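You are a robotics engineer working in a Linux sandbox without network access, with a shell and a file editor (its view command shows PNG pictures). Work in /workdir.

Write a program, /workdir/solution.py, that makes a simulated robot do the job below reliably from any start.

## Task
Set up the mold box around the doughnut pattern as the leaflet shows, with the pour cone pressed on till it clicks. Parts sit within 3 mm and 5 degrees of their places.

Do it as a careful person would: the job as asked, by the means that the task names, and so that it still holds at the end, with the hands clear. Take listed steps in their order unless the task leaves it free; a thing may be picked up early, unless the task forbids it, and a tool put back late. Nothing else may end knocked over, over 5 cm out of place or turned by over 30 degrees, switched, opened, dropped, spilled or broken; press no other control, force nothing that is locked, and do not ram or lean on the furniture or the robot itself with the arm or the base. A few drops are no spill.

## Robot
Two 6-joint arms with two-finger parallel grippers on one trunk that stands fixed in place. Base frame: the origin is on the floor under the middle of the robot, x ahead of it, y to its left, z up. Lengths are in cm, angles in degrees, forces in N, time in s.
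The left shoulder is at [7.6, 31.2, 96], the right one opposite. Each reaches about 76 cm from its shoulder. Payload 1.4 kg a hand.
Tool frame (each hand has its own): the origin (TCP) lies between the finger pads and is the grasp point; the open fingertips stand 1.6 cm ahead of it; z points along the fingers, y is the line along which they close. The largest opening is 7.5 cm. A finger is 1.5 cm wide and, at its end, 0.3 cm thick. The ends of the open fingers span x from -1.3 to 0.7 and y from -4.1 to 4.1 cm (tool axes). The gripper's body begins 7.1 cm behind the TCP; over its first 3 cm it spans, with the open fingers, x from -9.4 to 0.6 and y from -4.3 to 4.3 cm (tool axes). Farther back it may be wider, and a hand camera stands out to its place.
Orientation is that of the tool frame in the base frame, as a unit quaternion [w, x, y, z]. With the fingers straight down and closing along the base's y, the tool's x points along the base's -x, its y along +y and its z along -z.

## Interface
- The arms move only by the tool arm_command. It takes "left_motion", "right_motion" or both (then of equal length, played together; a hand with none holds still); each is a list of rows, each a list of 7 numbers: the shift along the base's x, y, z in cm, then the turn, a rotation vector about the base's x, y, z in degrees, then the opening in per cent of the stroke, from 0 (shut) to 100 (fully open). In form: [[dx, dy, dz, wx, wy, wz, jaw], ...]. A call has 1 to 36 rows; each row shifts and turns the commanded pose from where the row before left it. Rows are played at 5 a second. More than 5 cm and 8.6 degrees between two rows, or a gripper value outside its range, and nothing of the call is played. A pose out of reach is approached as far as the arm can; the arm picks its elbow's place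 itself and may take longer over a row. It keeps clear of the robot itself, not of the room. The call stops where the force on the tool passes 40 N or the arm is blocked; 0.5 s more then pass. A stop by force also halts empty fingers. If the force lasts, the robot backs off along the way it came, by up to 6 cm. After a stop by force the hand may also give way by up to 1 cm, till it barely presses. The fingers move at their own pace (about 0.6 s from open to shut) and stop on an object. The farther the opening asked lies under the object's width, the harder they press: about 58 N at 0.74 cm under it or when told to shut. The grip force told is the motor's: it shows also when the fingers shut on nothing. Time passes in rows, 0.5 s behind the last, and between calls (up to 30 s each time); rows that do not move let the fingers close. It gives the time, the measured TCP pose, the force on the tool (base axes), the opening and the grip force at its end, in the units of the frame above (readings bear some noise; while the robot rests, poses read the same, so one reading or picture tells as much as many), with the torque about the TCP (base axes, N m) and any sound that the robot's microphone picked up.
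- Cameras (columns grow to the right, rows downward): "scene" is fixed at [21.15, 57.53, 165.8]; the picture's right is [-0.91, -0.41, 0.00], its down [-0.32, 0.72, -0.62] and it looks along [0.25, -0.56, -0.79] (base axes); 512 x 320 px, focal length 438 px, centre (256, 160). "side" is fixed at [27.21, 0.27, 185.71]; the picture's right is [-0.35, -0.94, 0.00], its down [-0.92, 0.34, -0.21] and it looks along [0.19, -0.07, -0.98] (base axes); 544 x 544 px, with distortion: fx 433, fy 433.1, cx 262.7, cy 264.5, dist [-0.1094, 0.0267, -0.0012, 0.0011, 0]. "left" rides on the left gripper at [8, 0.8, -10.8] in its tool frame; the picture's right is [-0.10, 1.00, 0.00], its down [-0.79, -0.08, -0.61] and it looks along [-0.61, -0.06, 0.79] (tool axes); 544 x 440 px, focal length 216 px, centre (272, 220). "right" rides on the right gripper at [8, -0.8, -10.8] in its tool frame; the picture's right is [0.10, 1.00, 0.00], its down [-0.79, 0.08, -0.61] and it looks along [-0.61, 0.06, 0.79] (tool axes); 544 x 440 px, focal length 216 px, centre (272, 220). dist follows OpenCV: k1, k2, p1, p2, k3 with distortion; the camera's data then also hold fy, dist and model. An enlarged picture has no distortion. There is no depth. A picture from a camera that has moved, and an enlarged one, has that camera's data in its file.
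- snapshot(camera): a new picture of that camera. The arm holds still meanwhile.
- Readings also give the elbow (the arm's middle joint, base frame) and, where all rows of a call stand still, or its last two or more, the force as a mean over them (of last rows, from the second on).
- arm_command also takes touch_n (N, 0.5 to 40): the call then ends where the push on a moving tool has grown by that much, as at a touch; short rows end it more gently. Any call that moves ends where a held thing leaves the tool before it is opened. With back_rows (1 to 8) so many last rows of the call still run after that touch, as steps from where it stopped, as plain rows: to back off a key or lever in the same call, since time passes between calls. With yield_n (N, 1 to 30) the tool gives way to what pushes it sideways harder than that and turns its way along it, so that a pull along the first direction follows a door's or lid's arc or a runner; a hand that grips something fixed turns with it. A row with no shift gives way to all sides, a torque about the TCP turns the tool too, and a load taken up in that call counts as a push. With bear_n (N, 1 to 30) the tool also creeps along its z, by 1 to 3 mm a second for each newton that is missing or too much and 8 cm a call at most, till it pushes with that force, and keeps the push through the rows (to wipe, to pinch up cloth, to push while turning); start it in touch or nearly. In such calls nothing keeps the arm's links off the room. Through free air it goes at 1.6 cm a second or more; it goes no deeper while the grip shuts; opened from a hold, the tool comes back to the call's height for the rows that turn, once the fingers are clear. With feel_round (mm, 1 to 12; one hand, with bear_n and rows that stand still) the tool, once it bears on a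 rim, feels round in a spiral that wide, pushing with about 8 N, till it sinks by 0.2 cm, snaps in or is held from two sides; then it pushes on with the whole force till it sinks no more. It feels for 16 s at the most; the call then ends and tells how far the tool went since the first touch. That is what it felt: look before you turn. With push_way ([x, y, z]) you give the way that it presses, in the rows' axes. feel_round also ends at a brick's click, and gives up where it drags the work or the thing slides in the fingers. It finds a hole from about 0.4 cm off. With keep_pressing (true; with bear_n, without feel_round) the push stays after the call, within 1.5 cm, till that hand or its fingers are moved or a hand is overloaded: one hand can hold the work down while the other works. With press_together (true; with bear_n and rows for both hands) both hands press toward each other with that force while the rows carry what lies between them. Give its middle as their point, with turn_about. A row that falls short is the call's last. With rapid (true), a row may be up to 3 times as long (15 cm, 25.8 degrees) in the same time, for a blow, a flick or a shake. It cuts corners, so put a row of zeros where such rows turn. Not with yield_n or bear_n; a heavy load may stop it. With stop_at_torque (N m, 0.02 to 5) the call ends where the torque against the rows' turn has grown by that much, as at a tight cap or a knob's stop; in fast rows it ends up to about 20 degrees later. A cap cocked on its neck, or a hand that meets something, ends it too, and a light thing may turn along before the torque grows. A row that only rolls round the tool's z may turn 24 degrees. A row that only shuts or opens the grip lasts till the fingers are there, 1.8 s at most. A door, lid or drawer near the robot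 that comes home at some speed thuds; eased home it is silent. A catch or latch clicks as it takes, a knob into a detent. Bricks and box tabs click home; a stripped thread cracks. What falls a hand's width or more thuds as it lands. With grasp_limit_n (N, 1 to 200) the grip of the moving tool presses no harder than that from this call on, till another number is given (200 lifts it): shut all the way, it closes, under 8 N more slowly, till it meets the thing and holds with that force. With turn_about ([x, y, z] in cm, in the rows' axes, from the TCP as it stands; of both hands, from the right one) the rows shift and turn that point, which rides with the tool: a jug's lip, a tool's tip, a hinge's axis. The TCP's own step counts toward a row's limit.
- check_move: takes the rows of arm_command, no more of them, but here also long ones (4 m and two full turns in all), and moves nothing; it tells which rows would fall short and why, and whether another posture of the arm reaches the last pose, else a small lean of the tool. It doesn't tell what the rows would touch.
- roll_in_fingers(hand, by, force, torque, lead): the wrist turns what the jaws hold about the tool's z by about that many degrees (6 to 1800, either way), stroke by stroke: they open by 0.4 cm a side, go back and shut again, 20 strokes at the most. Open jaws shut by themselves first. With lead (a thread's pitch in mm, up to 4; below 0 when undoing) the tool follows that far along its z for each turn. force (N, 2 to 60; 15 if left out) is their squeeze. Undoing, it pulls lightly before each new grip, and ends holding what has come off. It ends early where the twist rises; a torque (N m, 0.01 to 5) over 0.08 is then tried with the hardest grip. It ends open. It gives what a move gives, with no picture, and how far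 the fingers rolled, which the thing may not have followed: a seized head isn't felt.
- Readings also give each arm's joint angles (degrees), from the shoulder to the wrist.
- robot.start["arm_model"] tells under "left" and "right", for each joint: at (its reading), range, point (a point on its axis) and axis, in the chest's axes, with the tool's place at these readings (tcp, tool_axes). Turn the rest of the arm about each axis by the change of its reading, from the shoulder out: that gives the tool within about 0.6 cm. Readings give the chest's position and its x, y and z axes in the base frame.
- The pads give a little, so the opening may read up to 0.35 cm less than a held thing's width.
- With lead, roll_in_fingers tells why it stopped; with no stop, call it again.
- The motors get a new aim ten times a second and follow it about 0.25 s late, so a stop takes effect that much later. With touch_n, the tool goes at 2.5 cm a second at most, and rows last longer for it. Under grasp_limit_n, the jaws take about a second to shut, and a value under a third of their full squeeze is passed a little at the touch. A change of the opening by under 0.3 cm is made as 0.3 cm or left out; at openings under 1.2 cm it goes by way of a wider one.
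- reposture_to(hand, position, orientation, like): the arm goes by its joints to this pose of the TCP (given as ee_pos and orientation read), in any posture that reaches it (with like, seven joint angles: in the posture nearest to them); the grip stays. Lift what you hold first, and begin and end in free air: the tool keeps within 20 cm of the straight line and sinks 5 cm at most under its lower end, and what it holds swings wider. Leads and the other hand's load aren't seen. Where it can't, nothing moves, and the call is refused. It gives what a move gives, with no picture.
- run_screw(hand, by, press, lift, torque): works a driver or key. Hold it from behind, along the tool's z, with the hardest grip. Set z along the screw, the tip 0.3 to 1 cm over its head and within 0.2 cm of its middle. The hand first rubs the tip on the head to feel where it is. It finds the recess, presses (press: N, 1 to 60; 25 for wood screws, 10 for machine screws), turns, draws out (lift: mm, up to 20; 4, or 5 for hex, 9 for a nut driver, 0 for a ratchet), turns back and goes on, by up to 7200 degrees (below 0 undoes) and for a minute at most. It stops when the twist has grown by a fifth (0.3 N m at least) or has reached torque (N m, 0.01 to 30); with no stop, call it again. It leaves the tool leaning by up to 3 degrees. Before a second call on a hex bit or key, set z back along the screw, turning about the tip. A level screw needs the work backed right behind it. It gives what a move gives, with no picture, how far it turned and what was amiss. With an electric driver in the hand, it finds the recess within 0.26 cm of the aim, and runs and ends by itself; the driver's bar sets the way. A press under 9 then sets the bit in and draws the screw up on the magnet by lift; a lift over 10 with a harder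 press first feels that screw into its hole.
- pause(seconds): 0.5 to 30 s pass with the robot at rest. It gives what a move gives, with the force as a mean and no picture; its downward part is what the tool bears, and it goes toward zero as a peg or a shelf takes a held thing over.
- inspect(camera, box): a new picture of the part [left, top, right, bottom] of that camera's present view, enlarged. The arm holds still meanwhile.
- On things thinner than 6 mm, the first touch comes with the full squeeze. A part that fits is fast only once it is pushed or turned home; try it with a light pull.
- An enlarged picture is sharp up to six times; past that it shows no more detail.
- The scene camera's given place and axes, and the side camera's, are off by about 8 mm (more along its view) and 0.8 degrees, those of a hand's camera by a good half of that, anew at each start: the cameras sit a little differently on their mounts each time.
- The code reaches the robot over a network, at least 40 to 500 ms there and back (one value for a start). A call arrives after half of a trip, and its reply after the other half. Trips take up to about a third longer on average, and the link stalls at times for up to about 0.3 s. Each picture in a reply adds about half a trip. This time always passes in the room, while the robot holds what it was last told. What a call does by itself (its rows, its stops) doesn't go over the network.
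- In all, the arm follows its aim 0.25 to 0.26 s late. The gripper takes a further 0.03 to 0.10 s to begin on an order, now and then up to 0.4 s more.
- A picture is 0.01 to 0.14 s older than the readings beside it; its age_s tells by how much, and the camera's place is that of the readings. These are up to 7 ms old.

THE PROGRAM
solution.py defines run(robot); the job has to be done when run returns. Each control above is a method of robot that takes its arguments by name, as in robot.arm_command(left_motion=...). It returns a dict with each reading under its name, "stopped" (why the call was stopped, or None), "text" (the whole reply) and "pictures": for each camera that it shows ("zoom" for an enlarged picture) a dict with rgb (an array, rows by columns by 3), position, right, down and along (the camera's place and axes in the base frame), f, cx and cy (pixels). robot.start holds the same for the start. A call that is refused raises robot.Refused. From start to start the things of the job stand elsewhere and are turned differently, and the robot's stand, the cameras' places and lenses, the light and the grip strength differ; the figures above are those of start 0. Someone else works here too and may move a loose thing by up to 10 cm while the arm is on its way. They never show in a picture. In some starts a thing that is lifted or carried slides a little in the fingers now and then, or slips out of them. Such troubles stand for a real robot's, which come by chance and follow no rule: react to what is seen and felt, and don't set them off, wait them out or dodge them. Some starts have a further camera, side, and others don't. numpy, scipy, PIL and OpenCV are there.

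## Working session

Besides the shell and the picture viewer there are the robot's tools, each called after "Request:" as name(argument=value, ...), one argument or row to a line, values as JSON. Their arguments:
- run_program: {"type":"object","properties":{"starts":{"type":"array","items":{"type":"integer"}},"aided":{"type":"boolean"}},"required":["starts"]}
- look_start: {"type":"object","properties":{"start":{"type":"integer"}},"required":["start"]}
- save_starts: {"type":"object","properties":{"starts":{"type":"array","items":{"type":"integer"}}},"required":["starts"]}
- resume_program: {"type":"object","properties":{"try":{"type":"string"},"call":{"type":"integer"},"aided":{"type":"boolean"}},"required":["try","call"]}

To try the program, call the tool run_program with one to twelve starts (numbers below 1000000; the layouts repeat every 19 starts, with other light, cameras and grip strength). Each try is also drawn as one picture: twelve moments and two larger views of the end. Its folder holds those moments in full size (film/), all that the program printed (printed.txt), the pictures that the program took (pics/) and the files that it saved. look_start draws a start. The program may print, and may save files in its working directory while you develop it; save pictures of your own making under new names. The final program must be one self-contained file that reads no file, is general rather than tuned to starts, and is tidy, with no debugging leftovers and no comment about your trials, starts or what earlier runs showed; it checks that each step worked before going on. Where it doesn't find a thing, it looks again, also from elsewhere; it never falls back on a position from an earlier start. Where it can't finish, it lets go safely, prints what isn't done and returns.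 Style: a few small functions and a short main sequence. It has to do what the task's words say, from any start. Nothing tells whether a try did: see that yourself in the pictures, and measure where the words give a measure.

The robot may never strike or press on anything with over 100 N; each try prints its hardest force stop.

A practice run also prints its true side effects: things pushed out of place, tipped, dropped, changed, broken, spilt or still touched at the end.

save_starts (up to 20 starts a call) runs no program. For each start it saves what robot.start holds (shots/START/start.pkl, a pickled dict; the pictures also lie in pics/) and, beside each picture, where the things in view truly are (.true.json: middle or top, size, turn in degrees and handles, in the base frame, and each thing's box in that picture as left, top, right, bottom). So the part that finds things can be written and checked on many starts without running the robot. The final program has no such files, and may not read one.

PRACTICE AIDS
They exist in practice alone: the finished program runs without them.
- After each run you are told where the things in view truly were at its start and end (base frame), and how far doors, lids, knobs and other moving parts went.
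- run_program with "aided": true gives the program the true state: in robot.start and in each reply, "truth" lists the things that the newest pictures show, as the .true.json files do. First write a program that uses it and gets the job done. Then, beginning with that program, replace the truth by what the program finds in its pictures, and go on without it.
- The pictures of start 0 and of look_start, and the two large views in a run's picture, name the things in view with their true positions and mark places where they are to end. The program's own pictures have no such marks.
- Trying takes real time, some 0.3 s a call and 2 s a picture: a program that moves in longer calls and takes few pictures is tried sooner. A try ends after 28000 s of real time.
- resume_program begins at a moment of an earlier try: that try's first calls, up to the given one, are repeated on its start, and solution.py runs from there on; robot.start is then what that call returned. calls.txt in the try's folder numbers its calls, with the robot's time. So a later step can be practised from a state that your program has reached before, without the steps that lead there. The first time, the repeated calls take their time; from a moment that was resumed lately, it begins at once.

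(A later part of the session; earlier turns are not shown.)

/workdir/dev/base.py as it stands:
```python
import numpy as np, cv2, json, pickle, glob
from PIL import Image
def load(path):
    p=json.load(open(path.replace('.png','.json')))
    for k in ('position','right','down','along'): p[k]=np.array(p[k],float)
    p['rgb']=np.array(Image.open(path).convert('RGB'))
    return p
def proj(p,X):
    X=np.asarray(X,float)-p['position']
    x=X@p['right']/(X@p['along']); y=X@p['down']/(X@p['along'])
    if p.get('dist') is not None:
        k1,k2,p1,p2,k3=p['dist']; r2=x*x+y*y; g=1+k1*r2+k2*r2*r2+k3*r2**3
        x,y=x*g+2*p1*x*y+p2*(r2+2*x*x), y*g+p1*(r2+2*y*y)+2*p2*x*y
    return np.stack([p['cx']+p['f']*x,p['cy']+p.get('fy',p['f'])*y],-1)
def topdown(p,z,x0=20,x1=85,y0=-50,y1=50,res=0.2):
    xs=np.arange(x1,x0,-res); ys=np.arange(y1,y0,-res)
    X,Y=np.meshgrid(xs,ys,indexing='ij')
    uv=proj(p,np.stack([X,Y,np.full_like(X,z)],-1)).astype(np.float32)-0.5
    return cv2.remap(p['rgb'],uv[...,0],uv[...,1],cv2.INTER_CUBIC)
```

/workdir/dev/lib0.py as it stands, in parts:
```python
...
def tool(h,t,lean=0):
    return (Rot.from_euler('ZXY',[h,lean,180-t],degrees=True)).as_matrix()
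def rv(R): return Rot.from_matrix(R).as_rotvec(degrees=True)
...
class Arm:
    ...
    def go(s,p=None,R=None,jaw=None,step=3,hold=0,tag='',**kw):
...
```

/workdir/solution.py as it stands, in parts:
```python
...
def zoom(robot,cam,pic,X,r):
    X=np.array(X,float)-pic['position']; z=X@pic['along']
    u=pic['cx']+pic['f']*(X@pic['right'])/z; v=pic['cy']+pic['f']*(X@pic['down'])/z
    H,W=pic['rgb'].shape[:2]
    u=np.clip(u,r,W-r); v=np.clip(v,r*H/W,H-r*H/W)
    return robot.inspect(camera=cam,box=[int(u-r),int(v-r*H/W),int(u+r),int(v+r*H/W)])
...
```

View /workdir/pics/a.png

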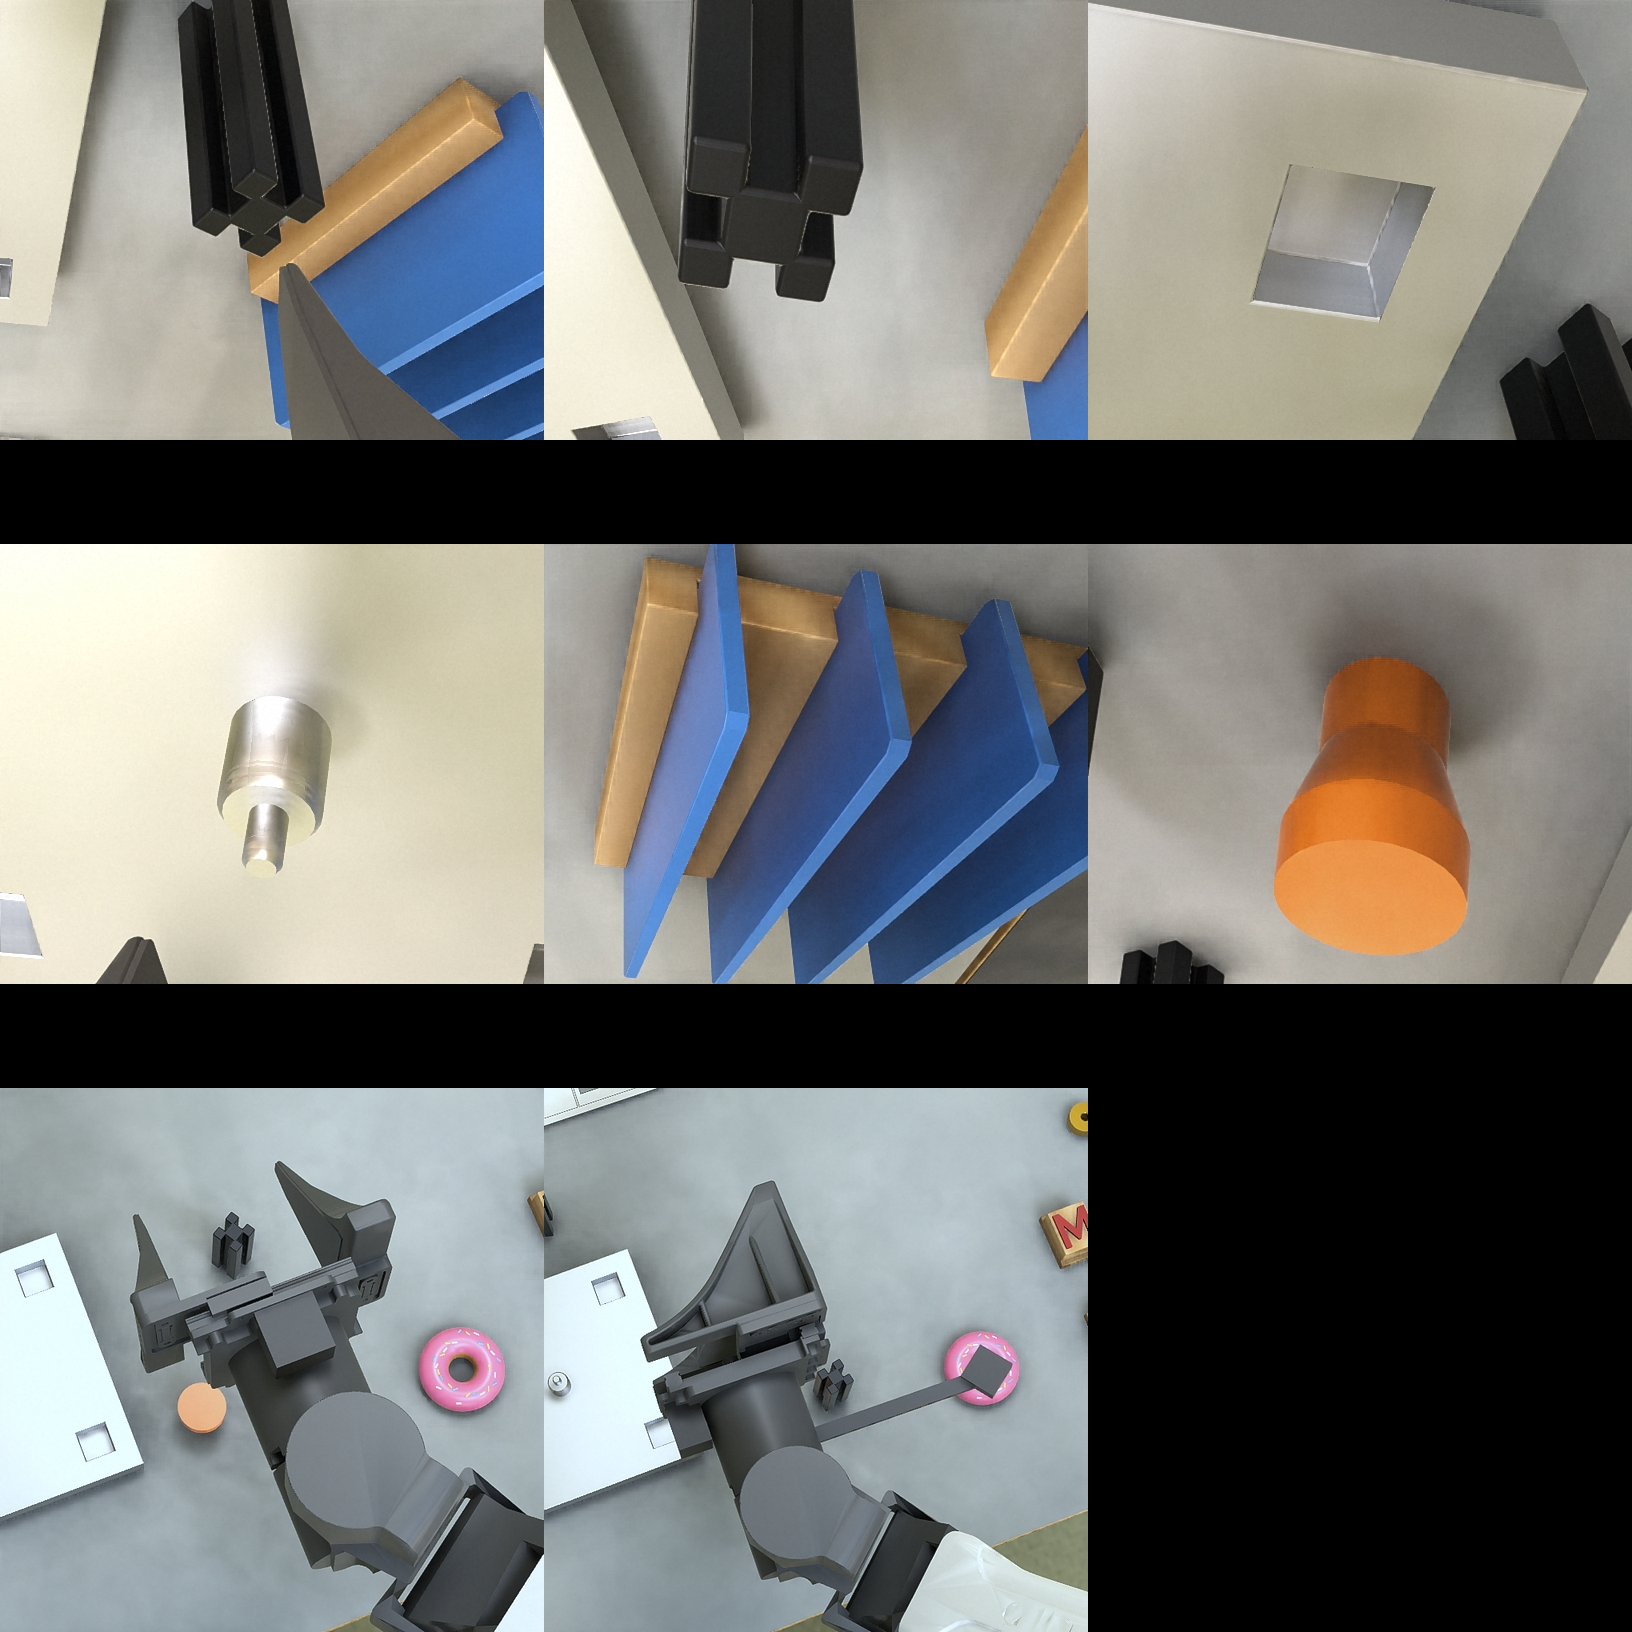

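```bash
cd /workdir/dev; python3 - <<'EOF'
import pickle
for s in range(19):
    d=pickle.load(open(f'../shots/{s}/start.pkl','rb'))
    print(s,[(k,round(p['f']),p['rgb'].shape[:2],'D' if p.get('dist') is not None else '', int(p['rgb'].mean())) for k,p in d['pictures'].items()])
EOF
cat > vis0.py <<'EOF'
import numpy as np, cv2
from scipy.spatial.transform import Rotation as Rot
np.set_printoptions(precision=2,suppress=True,linewidth=200)
def pose(p=(0,0,0),R=np.eye(3)):
    T=np.eye(4); T[:3,:3]=R; T[:3,3]=p; return T
def apply(T,X): return X@T[:3,:3].T+T[:3,3]
inv=np.linalg.inv
def turn(v): return cv2.Rodrigues(np.radians(np.array(v,float)))[0]
def rotvec(R): return Rot.from_matrix(R).as_rotvec(degrees=True)
def campose(p): return pose(p['position'],np.c_[p['right'],p['down'],p['along']])
def px(p,X): return X[...,:2]/X[...,2:]*p['f']+[p['cx']-.5,p['cy']-.5]
def sq(cx,cy,a,z): return np.array([[cx-a,cy-a,z],[cx+a,cy-a,z],[cx+a,cy+a,z],[cx-a,cy+a,z]])
def samples(polys,step=0.3):
    P=[];D=[];I=[]
    for k,q in enumerate(polys):
        for a,b in zip(q,np.roll(q,-1,0)):
            n=int(np.linalg.norm(b-a)/step); t=(np.arange(n)+.5)/n*.9+.05
            P.append(a+t[:,None]*(b-a)); D.append(np.tile((b-a)/np.linalg.norm(b-a),(n,1))); I+= [k]*n
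    return np.vstack(P),np.vstack(D),np.array(I)
def plate(a=8.5,s=6,w=1.1): return [sq(0,0,a,0)]+[sq(i*s,j*s,w,0) for i in(-1,1) for j in(-1,1)]
def grab(img,uv): 
    uv=uv.astype(np.float32); sh=uv.shape[:-1]
    return cv2.remap(img,uv[...,0].reshape(sh[0],-1),uv[...,1].reshape(sh[0],-1),cv2.INTER_LINEAR,borderMode=cv2.BORDER_REPLICATE).reshape(*sh,-1)
def locate(p,C,P,D,r):
    img=p.setdefault('img',cv2.GaussianBlur(p['rgb'].astype(np.float32),(0,0),0.7))
    X=apply(inv(C),P); u=px(p,X); t=px(p,apply(inv(C),P+.01*D))-u; t/=np.linalg.norm(t,axis=1)[:,None]; n=np.c_[-t[:,1],t[:,0]]
    H,W=img.shape[:2]; ok=(X[:,2]>2)&(u[:,0]>3)&(u[:,0]<W-4)&(u[:,1]>3)&(u[:,1]<H-4)
    s=np.arange(-r-1,r+1.01,.5)
    pr=sum(grab(img,u[:,None]+s[None,:,None]*n[:,None]+k*t[:,None]) for k in(-1.5,0,1.5))/3
    g=np.linalg.norm(pr[:,2:]-pr[:,:-2],axis=2); s=s[1:-1]
    k=np.argmax(g[:,1:-1]*np.exp(-.5*(s[1:-1]/r)**2),1)+1; i=np.arange(len(k))
    a,b,c=g[i,k-1],g[i,k],g[i,k+1]; off=s[k]+.25*np.clip((a-c)/np.minimum(a-2*b+c,-1e-6),-1,1)
    return u,n,off,ok&(b>2.5)
def nudge(C,x): return C@pose(x[:3],turn(x[3:]))
def fitcam(p,C,P,D,radii=(6,4,3,2,2,1.5)):
    for r in radii:
        u,n,off,ok=locate(p,C,P,D,r); goal=u+n*off[:,None]
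        for it in range(4):
            f=lambda x:np.sum((px(p,apply(inv(nudge(C,x)),P))-goal)*n,1)
            e=f(np.zeros(6)); J=np.array([(f(np.eye(6)[k]*1e-3)-e)/1e-3 for k in range(6)]).T
            w=ok/(1+(e/(r*.25))**2)**2
            C=nudge(C,-np.linalg.solve(J.T@(J*w[:,None])+np.eye(6)*.01,J.T@(w*e)))
    return C,e,w
def coarse(p,C,P,D):
    img=cv2.GaussianBlur(p['rgb'].astype(np.float32),(0,0),1.5)
    gx,gy=cv2.Sobel(img,-1,1,0)/8,cv2.Sobel(img,-1,0,1)/8
    m=np.sqrt((gx*gx+gy*gy).sum(2)); a=np.dstack([(gx*gx-gy*gy).sum(2),2*(gx*gy).sum(2)])/(m*m+1e-6)[...,None]*np.minimum(m/2,1)[...,None]
    a=cv2.GaussianBlur(a.astype(np.float32),(0,0),1.5)
    rng=np.random.default_rng(0); H,W=m.shape
    def score(x):
        R=Rot.from_rotvec(x[:,3:],degrees=True).as_matrix(); X=apply(inv(C),P[::2]); Y=apply(inv(C),P[::2]+.01*D[::2])
        u=px(p,(X[None]-x[:,None,:3])@R); t=px(p,(Y[None]-x[:,None,:3])@R)-u; t/=np.linalg.norm(t,axis=2)[...,None]
        ok=(u[...,0]>0)&(u[...,0]<W)&(u[...,1]>0)&(u[...,1]<H); g=grab(a,u)
        return (ok*(g[...,0]*(t[...,1]**2-t[...,0]**2)-2*g[...,1]*t[...,0]*t[...,1])).mean(1)
    sig=np.array([.7,.7,.7,3,3,3]); x=rng.normal(size=(4000,6))*sig
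    for k in range(8):
        s=score(x); b=x[np.argsort(-s)[:40]]; x=np.vstack([b,np.repeat(b,25,0)+rng.normal(size=(1000,6))*sig*.3*.8**k])
    return nudge(C,b[0]),s.max()
def draw(p,C,P,col=(255,0,0)):
    im=p['rgb'].copy()
    for u in px(p,apply(inv(C),P)): 
        if np.abs(u).max()<2000: cv2.circle(im,tuple(np.round(u*16).astype(int)),10,col,-1,cv2.LINE_AA,4)
    return im
EOF
cat > t1.py <<'EOF'
from vis0 import *; import pickle; from PIL import Image
log=pickle.load(open('../runs/004_start0/log.pkl','rb'))
P,D,I=samples(plate()); P=P+[52.8,5.5,75.8]
ims=[]
for l in log:
    p=l['pic']; C0=campose(p); C,s=coarse(p,C0,P,D); C,e,w=fitcam(p,C,P,D); l['C']=C
    E=inv(C0)@C
    print(l['side'],np.array(l['read'][l['side']+'_joint angles']),'%.2f'%s,'n',int(w.sum()),'dp',C[:3,3]-C0[:3,3],'rot base',rotvec(C[:3,:3]@C0[:3,:3].T),'cam',rotvec(E[:3,:3]))
    ims.append(draw(p,C,P)[:260:,:][::1])
pickle.dump(log,open('log0.pkl','wb'))
Image.fromarray(np.vstack([np.hstack(ims[i:i+3]) for i in (0,3,6,16,19,22)])).save('../pics/a.png')
EOF
python3 t1.py
```

```text
0 [('scene', 438, (320, 512), '', 153), ('right', 216, (440, 544), '', 109), ('left', 216, (440, 544), '', 114), ('side', 433, (544, 544), 'D', 139)]
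1 [('scene', 359, (320, 512), '', 131), ('right', 216, (440, 544), '', 139), ('left', 216, (440, 544), '', 124), ('side', 453, (544, 544), 'D', 152)]
2 [('scene', 438, (320, 512), '', 143), ('right', 216, (440, 544), '', 140), ('left', 216, (440, 544), '', 129), ('side', 544, (544, 544), 'D', 135)]
3 [('scene', 398, (320, 512), '', 139), ('right', 216, (440, 544), '', 137), ('left', 216, (440, 544), '', 108), ('side', 537, (544, 544), 'D', 139)]
4 [('scene', 332, (320, 512), '', 121), ('right', 216, (440, 544), '', 145), ('left', 216, (440, 544), '', 106), ('side', 433, (544, 544), 'D', 151)]
5 [('scene', 421, (320, 512), '', 108), ('right', 216, (440, 544), '', 149), ('left', 216, (440, 544), '', 119), ('side', 403, (544, 544), 'D', 141)]
6 [('scene', 310, (320, 512), '', 129), ('right', 216, (440, 544), '', 127), ('left', 216, (440, 544), '', 120), ('side', 563, (544, 544), 'D', 132)]
7 [('scene', 440, (320, 512), '', 136), ('right', 216, (440, 544), '', 144), ('left', 216, (440, 544), '', 122), ('side', 479, (544, 544), 'D', 117)]
8 [('scene', 424, (320, 512), '', 113), ('right', 216, (440, 544), '', 127), ('left', 216, (440, 544), '', 116), ('side', 489, (544, 544), 'D', 126)]
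9 [('scene', 328, (320, 512), '', 123), ('right', 216, (440, 544), '', 115), ('left', 216, (440, 544), '', 145), ('side', 438, (544, 544), 'D', 137)]
10 [('scene', 336, (320, 512), '', 151), ('right', 216, (440, 544), '', 139), ('left', 216, (440, 544), '', 140), ('side', 473, (544, 544), 'D', 149)]
11 [('scene', 372, (320, 512), '', 122), ('right', 216, (440, 544), '', 133), ('left', 216, (440, 544), '', 131), ('side', 502, (544, 544), 'D', 140)]
12 [('scene', 402, (320, 512), '', 111), ('right', 216, (440, 544), '', 160), ('left', 216, (440, 544), '', 139), ('side', 439, (544, 544), 'D', 120)]
13 [('scene', 428, (320, 512), '', 123), ('right', 216, (440, 544), '', 129), ('left', 216, (440, 544), '', 114), ('side', 568, (544, 544), 'D', 136)]
14 [('scene', 440, (320, 512), '', 142), ('right', 216, (440, 544), '', 119), ('left', 216, (440, 544), '', 129), ('side', 441, (544, 544), 'D', 119)]
15 [('scene', 396, (320, 512), '', 135), ('right', 216, (440, 544), '', 140), ('left', 216, (440, 544), '', 112), ('side', 431, (544, 544), 'D', 127)]
16 [('scene', 334, (320, 512), '', 135), ('right', 216, (440, 544), '', 167), ('left', 216, (440, 544), '', 113), ('side', 664, (544, 544), 'D', 135)]
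17 [('scene', 427, (320, 512), '', 131), ('right', 216, (440, 544), '', 134), ('left', 216, (440, 544), '', 137), ('side', 518, (544, 544), 'D', 120)]
18 [('scene', 435, (320, 512), '', 112), ('right', 216, (440, 544), '', 145), ('left', 216, (440, 544), '', 99), ('side', 567, (544, 544), 'D', 123)]
left [28.5 45.   0.  59.7 57.4 99.1 26.6] 0.88 n 226 dp [-0.83  0.68 -0.42] rot base [-0.15 -2.6  -2.41] cam [-2.67 -1.91  1.35]
left [ 32.1  29.4   0.   91.7  23.9 109.5  25.8] 0.60 n 145 dp [-0.71  0.78 -0.28] rot base [ 0.34 -2.26 -2.02] cam [-2.35 -1.72  0.93]
left [ 23.7  32.4   0.   83.2  35.6  79.8 -18.5] 0.77 n 184 dp [ 0.1   0.65 -0.35] rot base [-0.12 -3.75 -2.32] cam [-2.65 -0.98  3.39]
left [ 17.   41.4   0.   64.6  64.4  61.7 -70.4] 0.84 n 216 dp [ 0.7  -0.11 -0.04] rot base [-0.58 -4.16 -2.21] cam [-0.35 -0.42  4.72]
left [ 29.3  46.8   0.   53.9  76.3  85.3 -61. ] 0.84 n 237 dp [ 0.51 -0.24 -0.2 ] rot base [-1.36 -2.9  -2.58] cam [-1.09  0.45  3.95]
left [ 22.7  34.8   0.   83.   24.   56.  -35.6] 0.37 n 72 dp [ 0.15  0.43 -0.46] rot base [-0.94 -5.02 -1.04] cam [-2.36 -0.63  4.6 ]
left [ 41.   36.    0.   72.1  48.1 108.9  36.8] 0.86 n 225 dp [-0.85  0.5  -0.4 ] rot base [-0.07 -2.26 -2.16] cam [-2.35 -1.85  0.9 ]
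left [ 39.4  54.6   0.   37.5  84.2 109.9  78.4] 0.84 n 229 dp [-1.69 -0.08 -0.46] rot base [-0.44 -1.94 -2.46] cam [-1.44 -2.81  0.05]
left [34.  50.   0.  38.1 87.6 97.6 50.4] 0.84 n 228 dp [-1.27  0.34 -0.5 ] rot base [-0.59 -2.41 -2.47] cam [-2.35 -2.44  0.89]
left [ 27.4  42.2   0.   80.2  19.7 111.3  37.7] 0.44 n 117 dp [-1.43  0.65 -0.52] rot base [ 0.53 -3.09 -2.36] cam [-2.93 -2.58  0.43]
left [ 31.5  44.3   0.   68.1  45.3 107.5  44.6] 0.74 n 169 dp [-1.17  0.53 -0.45] rot base [ 0.17 -2.39 -2.24] cam [-2.33 -2.2   0.69]
left [ 21.2  39.6   0.   79.7  45.5 100.   36.8] 0.85 n 207 dp [-1.13  0.67 -0.48] rot base [ 0.1  -2.69 -2.36] cam [-2.67 -2.18  0.95]
left [15.7 41.9  0.  80.1 30.2 90.8 10. ] 0.59 n 139 dp [-0.54  0.92 -0.52] rot base [ 0.39 -3.14 -2.34] cam [-2.95 -1.77  1.92]
left [ 25.8  50.5   0.   67.   47.8 100.6  40.8] 0.85 n 202 dp [-1.16  0.65 -0.44] rot base [-0.15 -2.57 -2.52] cam [-2.49 -2.43  0.91]
left [ 8.  35.   0.  91.3 21.4 86.1  3.7] 0.47 n 109 dp [-0.46  0.98 -0.35] rot base [ 1.07 -3.23 -2.19] cam [-2.86 -1.6   2.38]
left [ -6.8  59.4   0.   43.5  87.7  53.6 -97.5] 0.48 n 181 dp [ 1.39  0.16 -0.07] rot base [ 0.25 -4.56 -2.59] cam [ 0.68 -1.33  5.03]
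right [ 39.5  51.6   0.   48.6  59.7 105.5  36.4] 0.86 n 202 dp [ 0.13 -0.05 -0.41] rot base [-0.64  1.71 -1.14] cam [ 1.8  -1.17  0.06]
right [ 43.9  43.1   0.   71.3  30.4 119.2  34.5] 0.60 n 135 dp [ 0.17 -0.19 -0.74] rot base [-0.66  1.92 -0.69] cam [ 2.01 -0.62 -0.45]
right [36.5 41.4  0.  68.5 39.8 85.9 -7.1] 0.86 n 213 dp [-0.41 -0.24 -0.38] rot base [-1.09  2.64 -1.12] cam [ 2.59 -0.43  1.58]
right [ 27.6  42.3   0.   64.9  54.2  59.6 -56.9] 0.80 n 185 dp [-0.55 -0.67 -0.38] rot base [-1.92  3.31 -1.13] cam [1.75 0.04 3.59]
right [ 35.8  45.2   0.   56.6  72.   81.8 -54. ] 0.72 n 174 dp [-0.19 -0.52 -0.05] rot base [-2.04  2.68 -1.62] cam [1.8  0.75 3.18]
right [ 31.1  37.2   0.   79.7  20.6  61.4 -27.4] 0.48 n 115 dp [-0.74 -0.49 -0.82] rot base [-1.48  3.23 -0.59] cam [ 2.37 -0.3   2.69]
right [ 45.3  41.9   0.   62.5  53.2 110.7  40.9] 0.85 n 214 dp [ 0.19 -0.08 -0.49] rot base [-0.99  1.58 -1.28] cam [ 1.72 -1.43 -0.32]
right [ 52.9  56.2   0.   39.9  66.9 132.2  66.1] 0.75 n 172 dp [ 0.36 -0.09 -0.91] rot base [-1.13  0.6  -0.66] cam [ 0.32 -0.8  -1.15]
right [40.3 47.   0.  37.9 86.3 97.  40.2] 0.74 n 213 dp [ 0.46  0.03 -0.33] rot base [-1.02  1.59 -1.52] cam [ 1.69 -1.71  0.33]
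right [ 35.   51.4   0.   56.2  38.  111.5  28.6] 0.47 n 105 dp [-0.32  0.14 -0.64] rot base [-0.36  1.47 -0.88] cam [ 1.54 -0.83 -0.07]
right [ 39.3  51.3   0.   49.2  59.4 105.7  36.5] 0.86 n 215 dp [ 0.17 -0.03 -0.41] rot base [-0.73  1.72 -1.2 ] cam [ 1.83 -1.27 -0.  ]
right [ 39.2  20.5   0.  112.    9.7 116.3  30.2] 0.73 n 186 dp [ 0.01 -0.22 -0.74] rot base [-0.2   1.65 -0.41] cam [ 1.69 -0.31 -0.05]
right [ 36.4  28.9   0.  110.    2.5 115.1  28. ] 0.64 n 159 dp [-0.07 -0.16 -0.6 ] rot base [-0.08  1.74 -0.46] cam [ 1.77 -0.33  0.07]
```

View /workdir/pics/a.png

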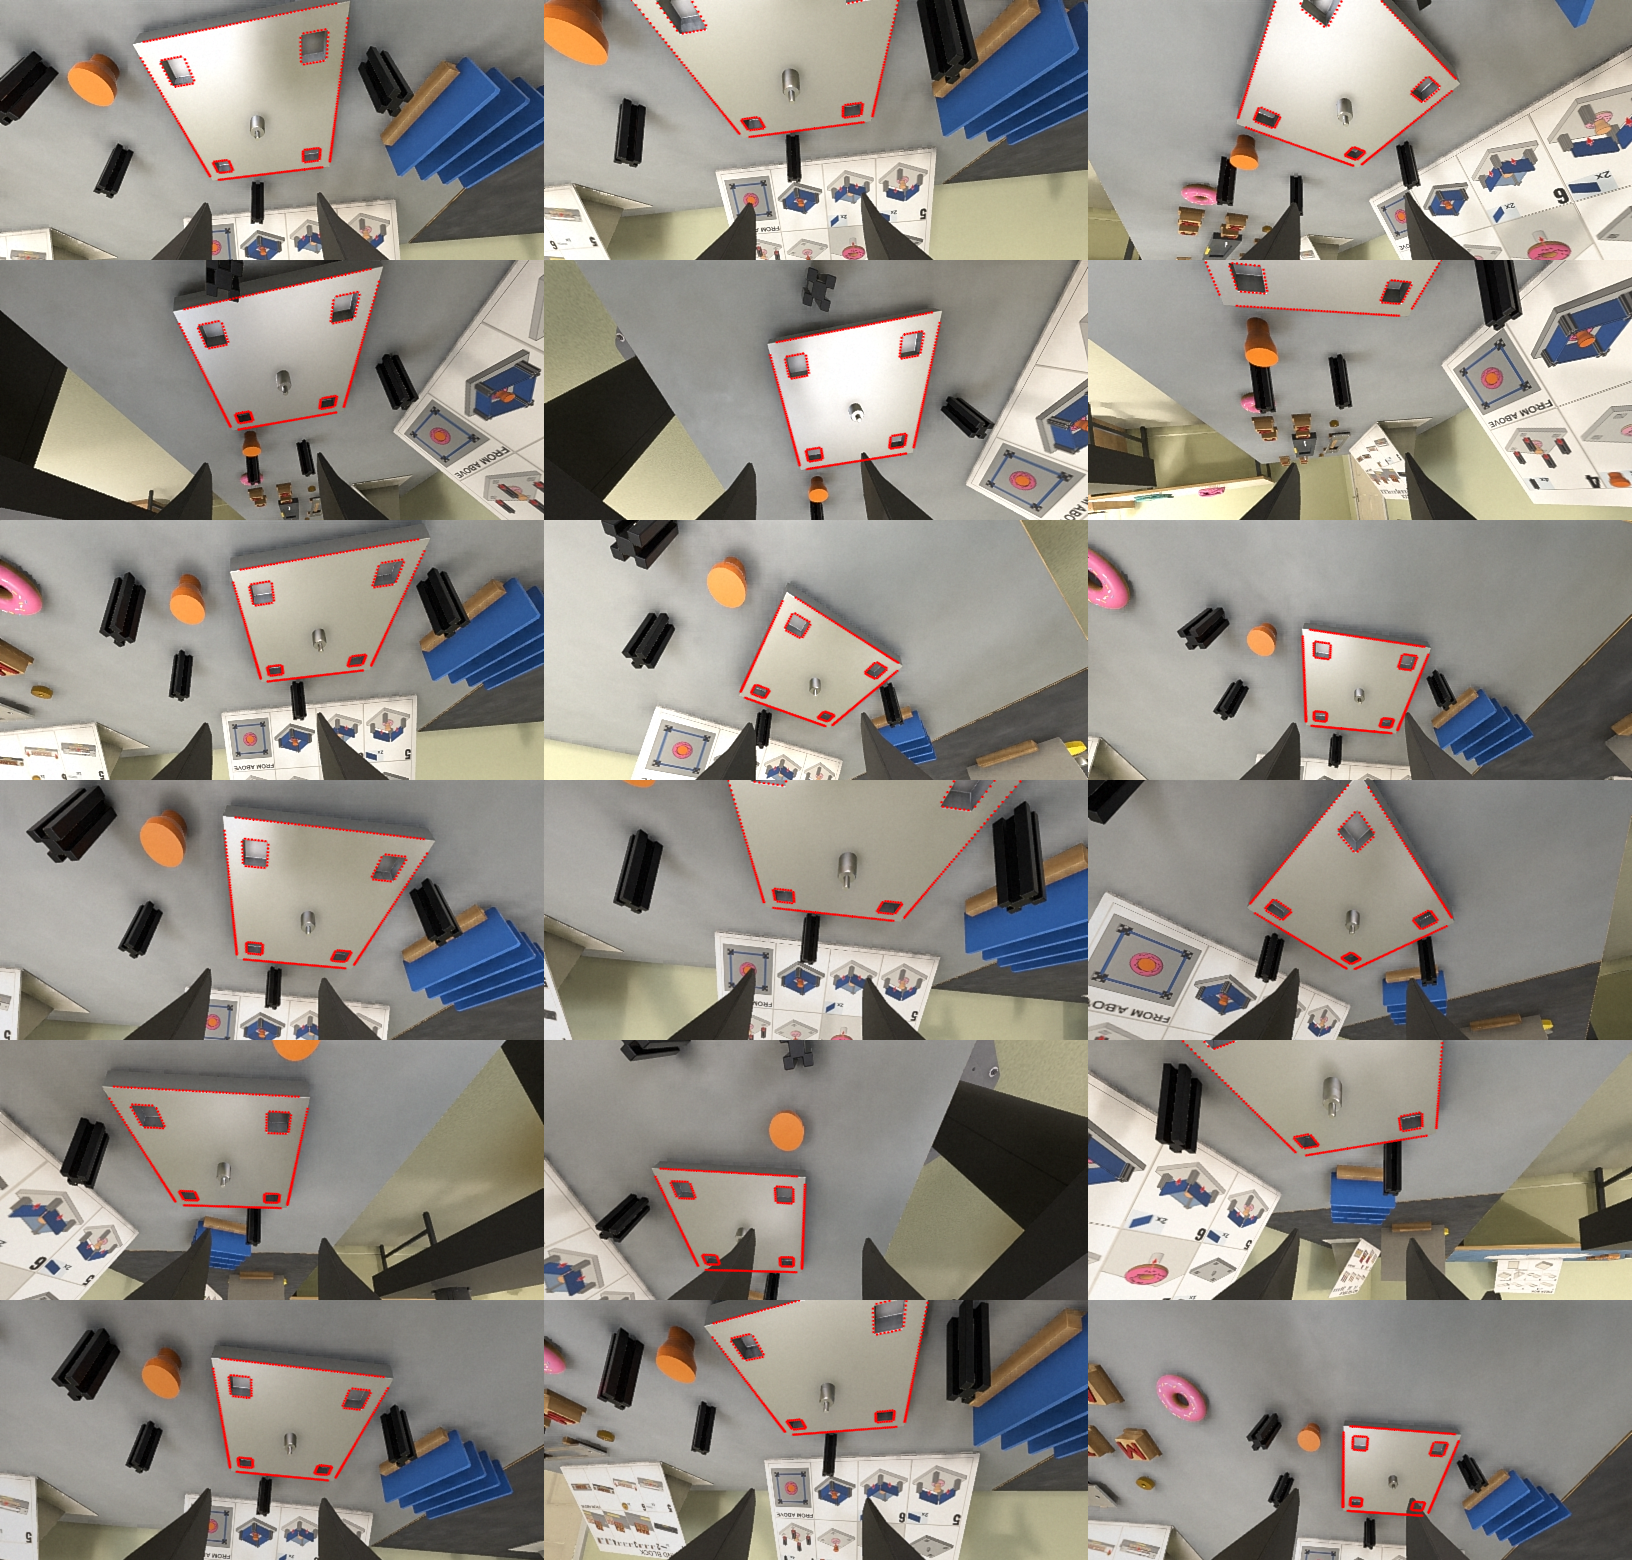

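```bash
cd /workdir/dev; cat > t2.py <<'EOF'
from vis0 import *; import pickle
from scipy.optimize import least_squares
log=pickle.load(open('log0.pkl','rb')); st=pickle.load(open('../shots/0/start.pkl','rb'))
def fk(m,q):
    T=pose([0,0,96]); ax=[]
    for pt,a,d in zip(np.array(m['point']),np.array(m['axis']),q-np.array(m['at'])):
        ax.append((apply(T,pt),T[:3,:3]@a))
        R=turn(a*d); T=T@pose(pt-R@pt,R)
    return T@pose(m['tcp'],np.array(m['tool_axes']).T),[ax[i] for i in (0,1,3,4,5,6)]
for side in ('left','right'):
    L=[l for l in log if l['side']==side]; m=st['arm_model'][side]
    for l in L:
        q=np.array(l['read'][side+'_joint angles']); T,l['ax']=fk(m,q); l['T']=T
    print('fk err',np.abs([l['T'][:3,3]-l['read'][side+'_ee_pos'] for l in L]).max(0))
    def model(x,l,mode):
        E=np.eye(4); tip=l['T'][:3,3]
        ax=l['ax']
        for k,(pt,a) in enumerate(ax):
            d=x[k]
            if mode>0:
                pts=[(ax[1][0]+ax[2][0])/2,(ax[2][0]+ax[3][0])/2,ax[4][0],apply(l['T'],np.array([-4.4,0,-10]))]; ms=[1.5,1,.7,.8]
                first=[0,0,1,2,3,3][k]
                tq=sum(mm*np.cross(P-pt,[0,0,-9.8])@a/100 for P,mm in list(zip(pts,ms))[first:])
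                d+=x[15+k]*tq*[1,.1,.2,1,1,1][k]
            R=turn(a*d); E=E@pose(pt-R@pt,R)
        return nudge(pose(x[12:15])@E@campose(l['pic']),x[6:12])
    def res(x,mode):
        out=[]
        for l in L:
            C=model(x,l,mode); out.append(np.r_[(l['C'][:3,3]-C[:3,3])/.1,rotvec(l['C'][:3,:3]@C[:3,:3].T)/.3])
        return np.r_[np.ravel(out),x/np.r_[[3]*6,[.4]*3,[.5]*3,[.1]*3,[1]*6]]
    for mode in (0,1):
        r=least_squares(res,np.zeros(21),args=(mode,),loss='soft_l1'); print(side,mode,r.x)
        e=r.fun[:6*len(L)].reshape(-1,6)*[.1,.1,.1,.3,.3,.3]; print(e.std(0))
    print(e)
# dims
for name,kw in [('a',[8.45,8.5,8.55]),('s',[5.9,5.95,6,6.05]),('w',[1.05,1.08,1.1,1.12,1.15])]:
    for v in kw:
        P,D,I=samples(plate(**{name:v})); P=P+[52.8,5.5,75.8]; tot=0
        for l in log[::2]:
            C,e,w=fitcam(l['pic'],l['C'],P,D,(2,1.5,1.5)); tot+=w.mean()
        print(name,v,round(tot,2),end='; ')
    print()
EOF
python3 t2.py
```

```text
fk err [0.04 0.06 0.08]
left 0 [ 0.53 -0.6   1.65 -3.84  0.23 -2.33  0.57 -0.12 -0.44 -0.14  0.25  0.09 -0.83  0.14 -0.03  0.    0.    0.    0.    0.    0.  ]
[0.16 0.09 0.12 0.19 0.24 0.24]
left 1 [ 0.52 -0.91  0.68 -3.74  0.21 -2.32  0.57 -0.17 -0.39 -0.26  0.26  0.1  -0.84  0.13 -0.03  0.    0.28  0.76  0.16  0.58  0.  ]
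[0.16 0.09 0.12 0.2  0.26 0.23]
[[-0.03 -0.01  0.07 -0.03  0.14  0.05]
 [ 0.23  0.05  0.08  0.03  0.33 -0.03]
 [ 0.02  0.01 -0.01 -0.05 -0.09 -0.15]
 [-0.17 -0.01  0.06  0.14 -0.11  0.08]
 [-0.15  0.   -0.04  0.04  0.12  0.13]
 [-0.32  0.16 -0.31 -0.58 -0.67  0.5 ]
 [ 0.11 -0.14  0.03  0.23  0.13  0.11]
 [-0.18 -0.14 -0.21  0.27 -0.12  0.07]
 [-0.16 -0.16 -0.08  0.18  0.08  0.21]
 [-0.25  0.09 -0.12 -0.14 -0.66 -0.51]
 [ 0.01 -0.01 -0.    0.11  0.    0.05]
 [ 0.02 -0.    0.   -0.07 -0.01  0.14]
 [ 0.11  0.09 -0.04 -0.29  0.02 -0.1 ]
 [-0.    0.04  0.03 -0.12  0.03 -0.02]
 [ 0.16  0.08  0.1  -0.1   0.05 -0.09]
 [ 0.15 -0.03  0.17 -0.04 -0.19 -0.39]]
fk err [0.05 0.05 0.07]
right 0 [-0.26  0.73  0.25  1.48  0.66  1.41  0.19  0.06 -0.08  0.08  0.88  0.38  0.39 -0.01 -0.02  0.    0.    0.    0.    0.    0.  ]
[0.13 0.08 0.12 0.16 0.16 0.22]
right 1 [-0.25  1.17 -0.59  1.57  0.66  1.41  0.19  0.07 -0.06 -0.01  0.85  0.38  0.41 -0.01 -0.01 -0.   -0.4   0.82 -0.11  0.51 -0.  ]
[0.12 0.08 0.11 0.16 0.16 0.21]
[[-0.   -0.02  0.06  0.07  0.07  0.02]
 [ 0.11 -0.02 -0.05 -0.05  0.36  0.11]
 [-0.08  0.01  0.05 -0.03 -0.06  0.07]
 [-0.01  0.    0.13 -0.04 -0.01 -0.16]
 [ 0.13  0.    0.18  0.07 -0.05 -0.27]
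 [-0.18  0.04 -0.11 -0.13 -0.08  0.28]
 [ 0.02 -0.01  0.05 -0.17  0.1  -0.22]
 [-0.03  0.1  -0.23 -0.27 -0.08 -0.06]
 [ 0.12 -0.11 -0.02 -0.04  0.05 -0.17]
 [-0.31  0.24 -0.    0.03 -0.36  0.05]
 [ 0.03 -0.    0.06 -0.02  0.08 -0.05]
 [ 0.07 -0.09 -0.17  0.31 -0.12  0.41]
 [ 0.05 -0.03 -0.05  0.3  -0.05  0.37]]
a 8.45 8.74; a 8.5 8.67; a 8.55 9.13; 
s 5.9 8.81; s 5.95 9.12; s 6 8.67; s 6.05 9.16; 
w 1.05 10.4; w 1.08 9.28; w 1.1 8.67; w 1.12 8.27; w 1.15 7.96; 
```

```bash
cd /workdir/dev; cat > t3.py <<'EOF'
from vis0 import *; import pickle, glob
from base import load
from PIL import Image
from scipy.optimize import least_squares
log=pickle.load(open('log0.pkl','rb'))
def pts(s,w,a=8.5):
    P,D,I=samples(plate(),0.2); Q=P.copy()
    c=np.sign(P[:,:2]); m=I>0
    Q[m,:2]=c[m]*s+(P[m,:2]-c[m]*6)/1.1*w
    return Q+[52.8,5.5,75.8],D
def dims(p,C):
    s,w=6,1.06
    for r in (3,2,2,1.5):
        P,D=pts(s,w); u,n,off,ok=locate(p,C,P,D,r); goal=u+n*off[:,None]
        f=lambda x:(np.sum((px(p,apply(inv(nudge(C,x)),pts(x[6],x[7])[0]))-goal)*n,1))[ok] if 0 else (np.sum((px(p,apply(inv(nudge(C,x[:6])),pts(x[6],x[7])[0]))-goal)*n,1))[ok]
        x=least_squares(f,[0,0,0,0,0,0,s,w],loss='cauchy',f_scale=.3).x; C=nudge(C,x[:6]); s,w=x[6:]
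    return s,w,C
for i in (0,3,4,6,7,8,16,18,19,22):
    s,w,C=dims(log[i]['pic'],log[i]['C']); print(i,round(s,3),round(w,3))
for f in ('004','009'):
    p=load(f'../runs/002_start0/pics/{f}_zoom.png'); P,D=pts(6,1.06); C=campose(p)
    best=None
    # shift search
    q=dict(p); q['rgb']=cv2.resize(p['rgb'],None,fx=.25,fy=.25,interpolation=cv2.INTER_AREA); 
    for k in('f','cx','cy'): q[k]=p[k]/4
    for dx in np.arange(-3,3,.2):
        for dy in np.arange(-3,3,.2):
            C2=nudge(C,np.array([dx,dy,0,0,0,0.])); u,n,off,ok=locate(q,C2,P[::4],D[::4],2); sc=(ok&(abs(off)<1)).sum()
            if best is None or sc>best[0]: best=(sc,C2)
    C,e,w=fitcam(p,best[1],P,D); s,w,C=dims(p,C); print(f,s,w)
Z=sorted(glob.glob('../runs/004_start0/pics/*zoom.png'))
ims=[np.array(Image.open(Z[1]))[100:330,100:360],np.array(Image.open(Z[2]))[130:360,130:390]]
ims[0]=np.clip(ims[0]*2.5,0,255).astype(np.uint8)
Image.fromarray(cv2.resize(np.hstack(ims),None,fx=3,fy=3,interpolation=cv2.INTER_CUBIC)).save('../pics/a.png')
EOF
python3 t3.py
```

```text
0 6.009 1.037
3 6.006 1.029
4 6.002 1.038
6 6.012 1.037
7 6.01 1.024
8 6.011 1.033
16 6.007 1.033
18 6.01 1.025
19 6.006 1.026
22 6.008 1.026
004 6.008203096039563 1.0611909677750493
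009 5.973186222680721 1.0599073147192664
```

View /workdir/pics/a.png

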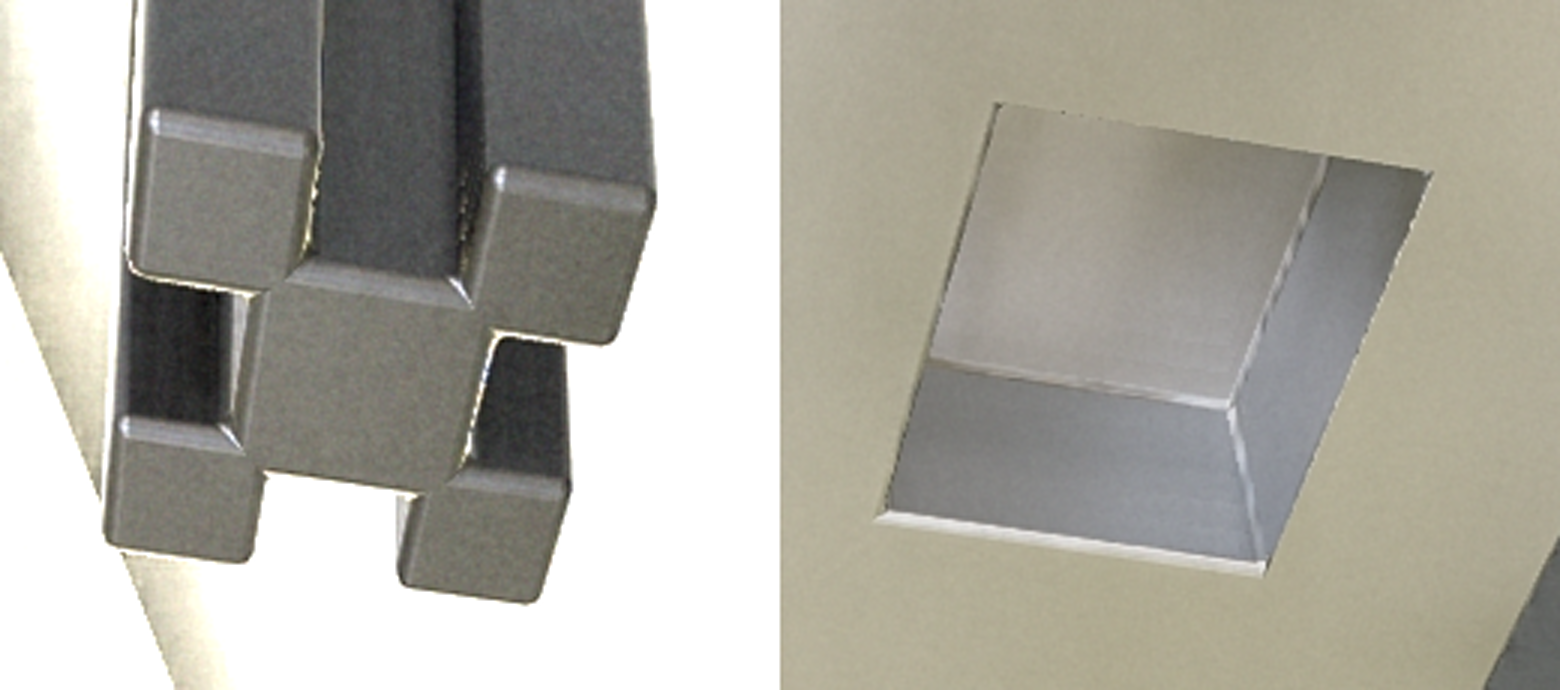

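```bash
cd /workdir; cat dev/lib0.py > solution.py; cat >> solution.py <<'EOF'
def extra(r):
    print('   >>',[l for l in r['text'].split('\n') if not l.startswith(('left_','right_','chest','clock','left joints'))])
def run(robot):
    L=Arm(robot,'left')
    def show(tag=''):
        s=L; r=s.r
        print(tag,'cz %.1f'%s.cp[2],'err',s.p-s.cp,'rot',rv(s.R@s.cR.T),'F',r[s.side+'_ft_force'],r[s.side+'_wrist_torque'],r['stopped'] or '')
    L.show=show
    L.go([40,20,96],tool(0,20),jaw=0)
    for t in (20,45):
        L.go([49,7,88],tool(0,t)); L.go([49,7,78.6],hold=2)
        for i in range(9): L.go(L.cp+[0,0,-.4],tag='down',hold=2)
        robot.snapshot(camera='left')
        L.go([49,7,82],hold=2,tag='up')
    r=L.go([49,7,75],step=.5,touch_n=5,tag='touch'); extra(r)
    r=L.go(L.cp+[0,0,3],hold=2,tag='up3')
    L.cp=L.p.copy()
    L.go([49,7,78.5],hold=2)
    r=L.go(hold=10,bear_n=20,push_way=[0,0,-1],tag='bear'); extra(r)
    r=L.go(hold=2,tag='after')
    r=L.go(L.cp+[0,0,3],hold=2,tag='up3')
    L.cp=L.p.copy(); L.cR=L.R.copy()
    L.go([49,7,78.5],tool(0,30),hold=2)
    r=L.go(hold=10,bear_n=10,feel_round=4,push_way=[0,0,-1],tag='feel'); extra(r)
    r=L.go(hold=2,tag='after')
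    r=L.go(L.cp+[0,0,3],hold=2,tag='up3')
    L.go([45,10,96])
EOF
```

```text
(no output)
```

Request:
run_program(
  starts=[0],
)

```text
start 0: the program ran to its end; ended at 72 s after 38 calls; force stops 0; side effects: none; picture: runs/005_start0/film.png
truly, at the start (base frame, cm): doughnut pattern middle [42.8, -25.4, 74.9], turned 26.0 degrees; corner post middle [49.6, 17.4, 77.5], turned -23.0 degrees; corner post middle [66.3, 2.7, 77.5], turned -17.0 degrees; corner post middle [55.7, -13.7, 77.5], turned 31.0 degrees; corner post middle [45.2, -13.8, 77.5], turned -169.0 degrees; mold panel middle [59.6, 33.8, 77.3], turned -23.0 degrees; mold panel middle [58.2, 30.5, 77.3], turned -23.0 degrees; mold panel middle [56.8, 27.2, 77.3], turned -23.0 degrees; mold panel middle [55.4, 23.9, 77.3], turned -23.0 degrees; pour cone middle [46.2, -7.9, 75.8], turned 124.0 degrees; letter c block middle [41.8, -43.5, 75.6], turned -90.0 degrees; letter a block middle [41.8, -36.0, 75.6], turned -90.0 degrees; display sign middle [49.8, 61.2, 83.5], turned 180.0 degrees; letter t block middle [50.3, -43.5, 75.6], turned -90.0 degrees; letter m block middle [50.3, -36.0, 75.6], turned -90.0 degrees; tube lid middle [40.8, 71.0, 74.7], turned 180.0 degrees
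truly, at the end (base frame, cm): doughnut pattern middle [42.8, -25.4, 74.9], turned 26.0 degrees; corner post middle [49.6, 17.4, 77.5], turned -23.0 degrees; corner post middle [66.3, 2.7, 77.5], turned -17.0 degrees; corner post middle [55.7, -13.7, 77.5], turned 31.0 degrees; corner post middle [45.2, -13.8, 77.5], turned -169.0 degrees; mold panel middle [59.6, 33.8, 77.3], turned -23.0 degrees; mold panel middle [58.2, 30.5, 77.3], turned -23.0 degrees; mold panel middle [56.8, 27.2, 77.3], turned -23.0 degrees; mold panel middle [55.4, 23.9, 77.3], turned -23.0 degrees; pour cone middle [46.2, -7.9, 75.8], turned 124.0 degrees; mold base middle [52.8, 5.5, 76.5], turned -90.0 degrees; letter c block middle [41.8, -43.5, 75.6], turned -90.0 degrees; letter a block middle [41.8, -36.0, 75.6], turned -90.0 degrees; slotted block middle [57.5, 28.9, 74.8], turned -113.0 degrees; letter t block middle [50.3, -43.5, 75.6], turned -90.0 degrees; letter m block middle [50.3, -36.0, 75.6], turned -90.0 degrees
  0.33 -0.3 ] F [-1.2, 1.1, 0.8] [-0.08, 0.04, -0.03] 
down cz 77.8 err [-0.22 -0.11  0.09] rot [-0.12  0.23 -0.3 ] F [-0.1, 0.1, 2.2] [-0.01, 0.03, 0.0] 
down cz 77.4 err [-0.13 -0.07  0.02] rot [-0.12  0.23 -0.3 ] F [-0.7, 0.7, 1.0] [-0.01, 0.03, -0.01] 
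down cz 77.0 err [-0.12 -0.09  0.09] rot [-0.12  0.23 -0.3 ] F [-0.6, 0.3, 1.7] [0.01, 0.04, -0.01] 
down cz 76.6 err [ 0.22 -0.32  0.42] rot [-0.89 -0.9  -0.24] F [0.5, -0.1, 3.2] [-0.01, 0.05, -0.05] 
down cz 76.2 err [ 0.68 -0.48  0.74] rot [-1.34 -2.13 -0.06] F [-1.2, 1.2, 5.1] [-0.03, -0.01, -0.01] 
down cz 75.8 err [ 0.99 -0.61  1.1 ] rot [-1.79 -2.9   0.13] F [-1.4, 1.5, 5.5] [-0.06, -0.01, -0.04] 
down cz 75.4 err [ 1.28 -0.76  1.44] rot [-1.98 -3.82  0.3 ] F [-1.4, 0.2, 7.5] [-0.01, -0.01, -0.01] 
down cz 75.0 err [ 1.67 -0.96  1.74] rot [-2.54 -4.95  0.44] F [-1.9, 1.7, 8.7] [-0.06, -0.03, -0.01] 
up cz 82.0 err [-0.06  0.13 -0.15] rot [ 0.21 -0.18  0.09] F [0.4, -1.1, -1.9] [0.02, -0.03, -0.01] 
touch cz 75.0 err [ 0.54 -0.38  2.11] rot [-0.7  -1.67  0.2 ] F [1.0, -0.1, -1.0] [-0.05, -0.04, 0.01] stopped in row 13 (left hand): the force on the tool changed by as much as was asked; the commanded pose now lies on the row's line, as far along as the tool got
   >> ["stopped in row 13 (left hand): the force on the tool changed by as much as was asked; the commanded pose now lies on the row's line, as far along as the tool got"]
up3 cz 78.0 err [ 0.24 -0.2   1.85] rot [-0.15 -1.01  0.06] F [-0.1, -0.3, -1.7] [-0.04, -0.02, -0.05] 
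 cz 78.5 err [-0.05  0.    0.29] rot [-0.19 -0.9   0.17] F [0.4, 0.2, 0.7] [0.0, 0.03, -0.01] 
bear cz 78.5 err [ 2.86 -1.97 -2.09] rot [-5.53 -9.2   0.44] F [-1.8, 0.1, 12.0] [0.0, -0.12, -0.06] 
   >> []
after cz 78.5 err [ 2.86 -1.97 -2.09] rot [-5.53 -9.2   0.44] F [-1.3, -1.3, 12.3] [0.0, -0.09, -0.04] 
up3 cz 81.5 err [ 0.91 -0.66 -4.5 ] rot [-2.07 -3.56  0.51] F [1.8, -1.9, 2.1] [-0.08, -0.08, -0.06] 
 cz 78.5 err [-0.78  0.6  -0.65] rot [ 1.66  2.09 -0.86] F [-2.3, 1.8, 1.0] [0.02, -0.02, 0.04] 
feel cz 78.5 err [-0.83  0.71 -1.15] rot [ 1.08  0.09 -1.37] F [-0.4, -1.5, 8.9] [-0.01, -0.01, -0.01] 
   >> ['the left tool went since the first touch: [0.05, -0.01, -0.01]']
after cz 78.5 err [-0.84  0.71 -1.17] rot [ 0.97  0.09 -1.4 ] F [0.0, -1.5, 8.5] [0.0, -0.01, -0.01] 
up3 cz 81.5 err [-1.8   1.22 -2.14] rot [ 2.08  2.34 -1.1 ] F [0.3, 0.9, -0.6] [0.04, -0.04, 0.02] 
 cz 96.0 err [-1.76  1.17 -2.06] rot [ 1.74  2.46 -0.72] F [0.4, -0.4, -1.8] [0.01, -0.04, 0.06]
```

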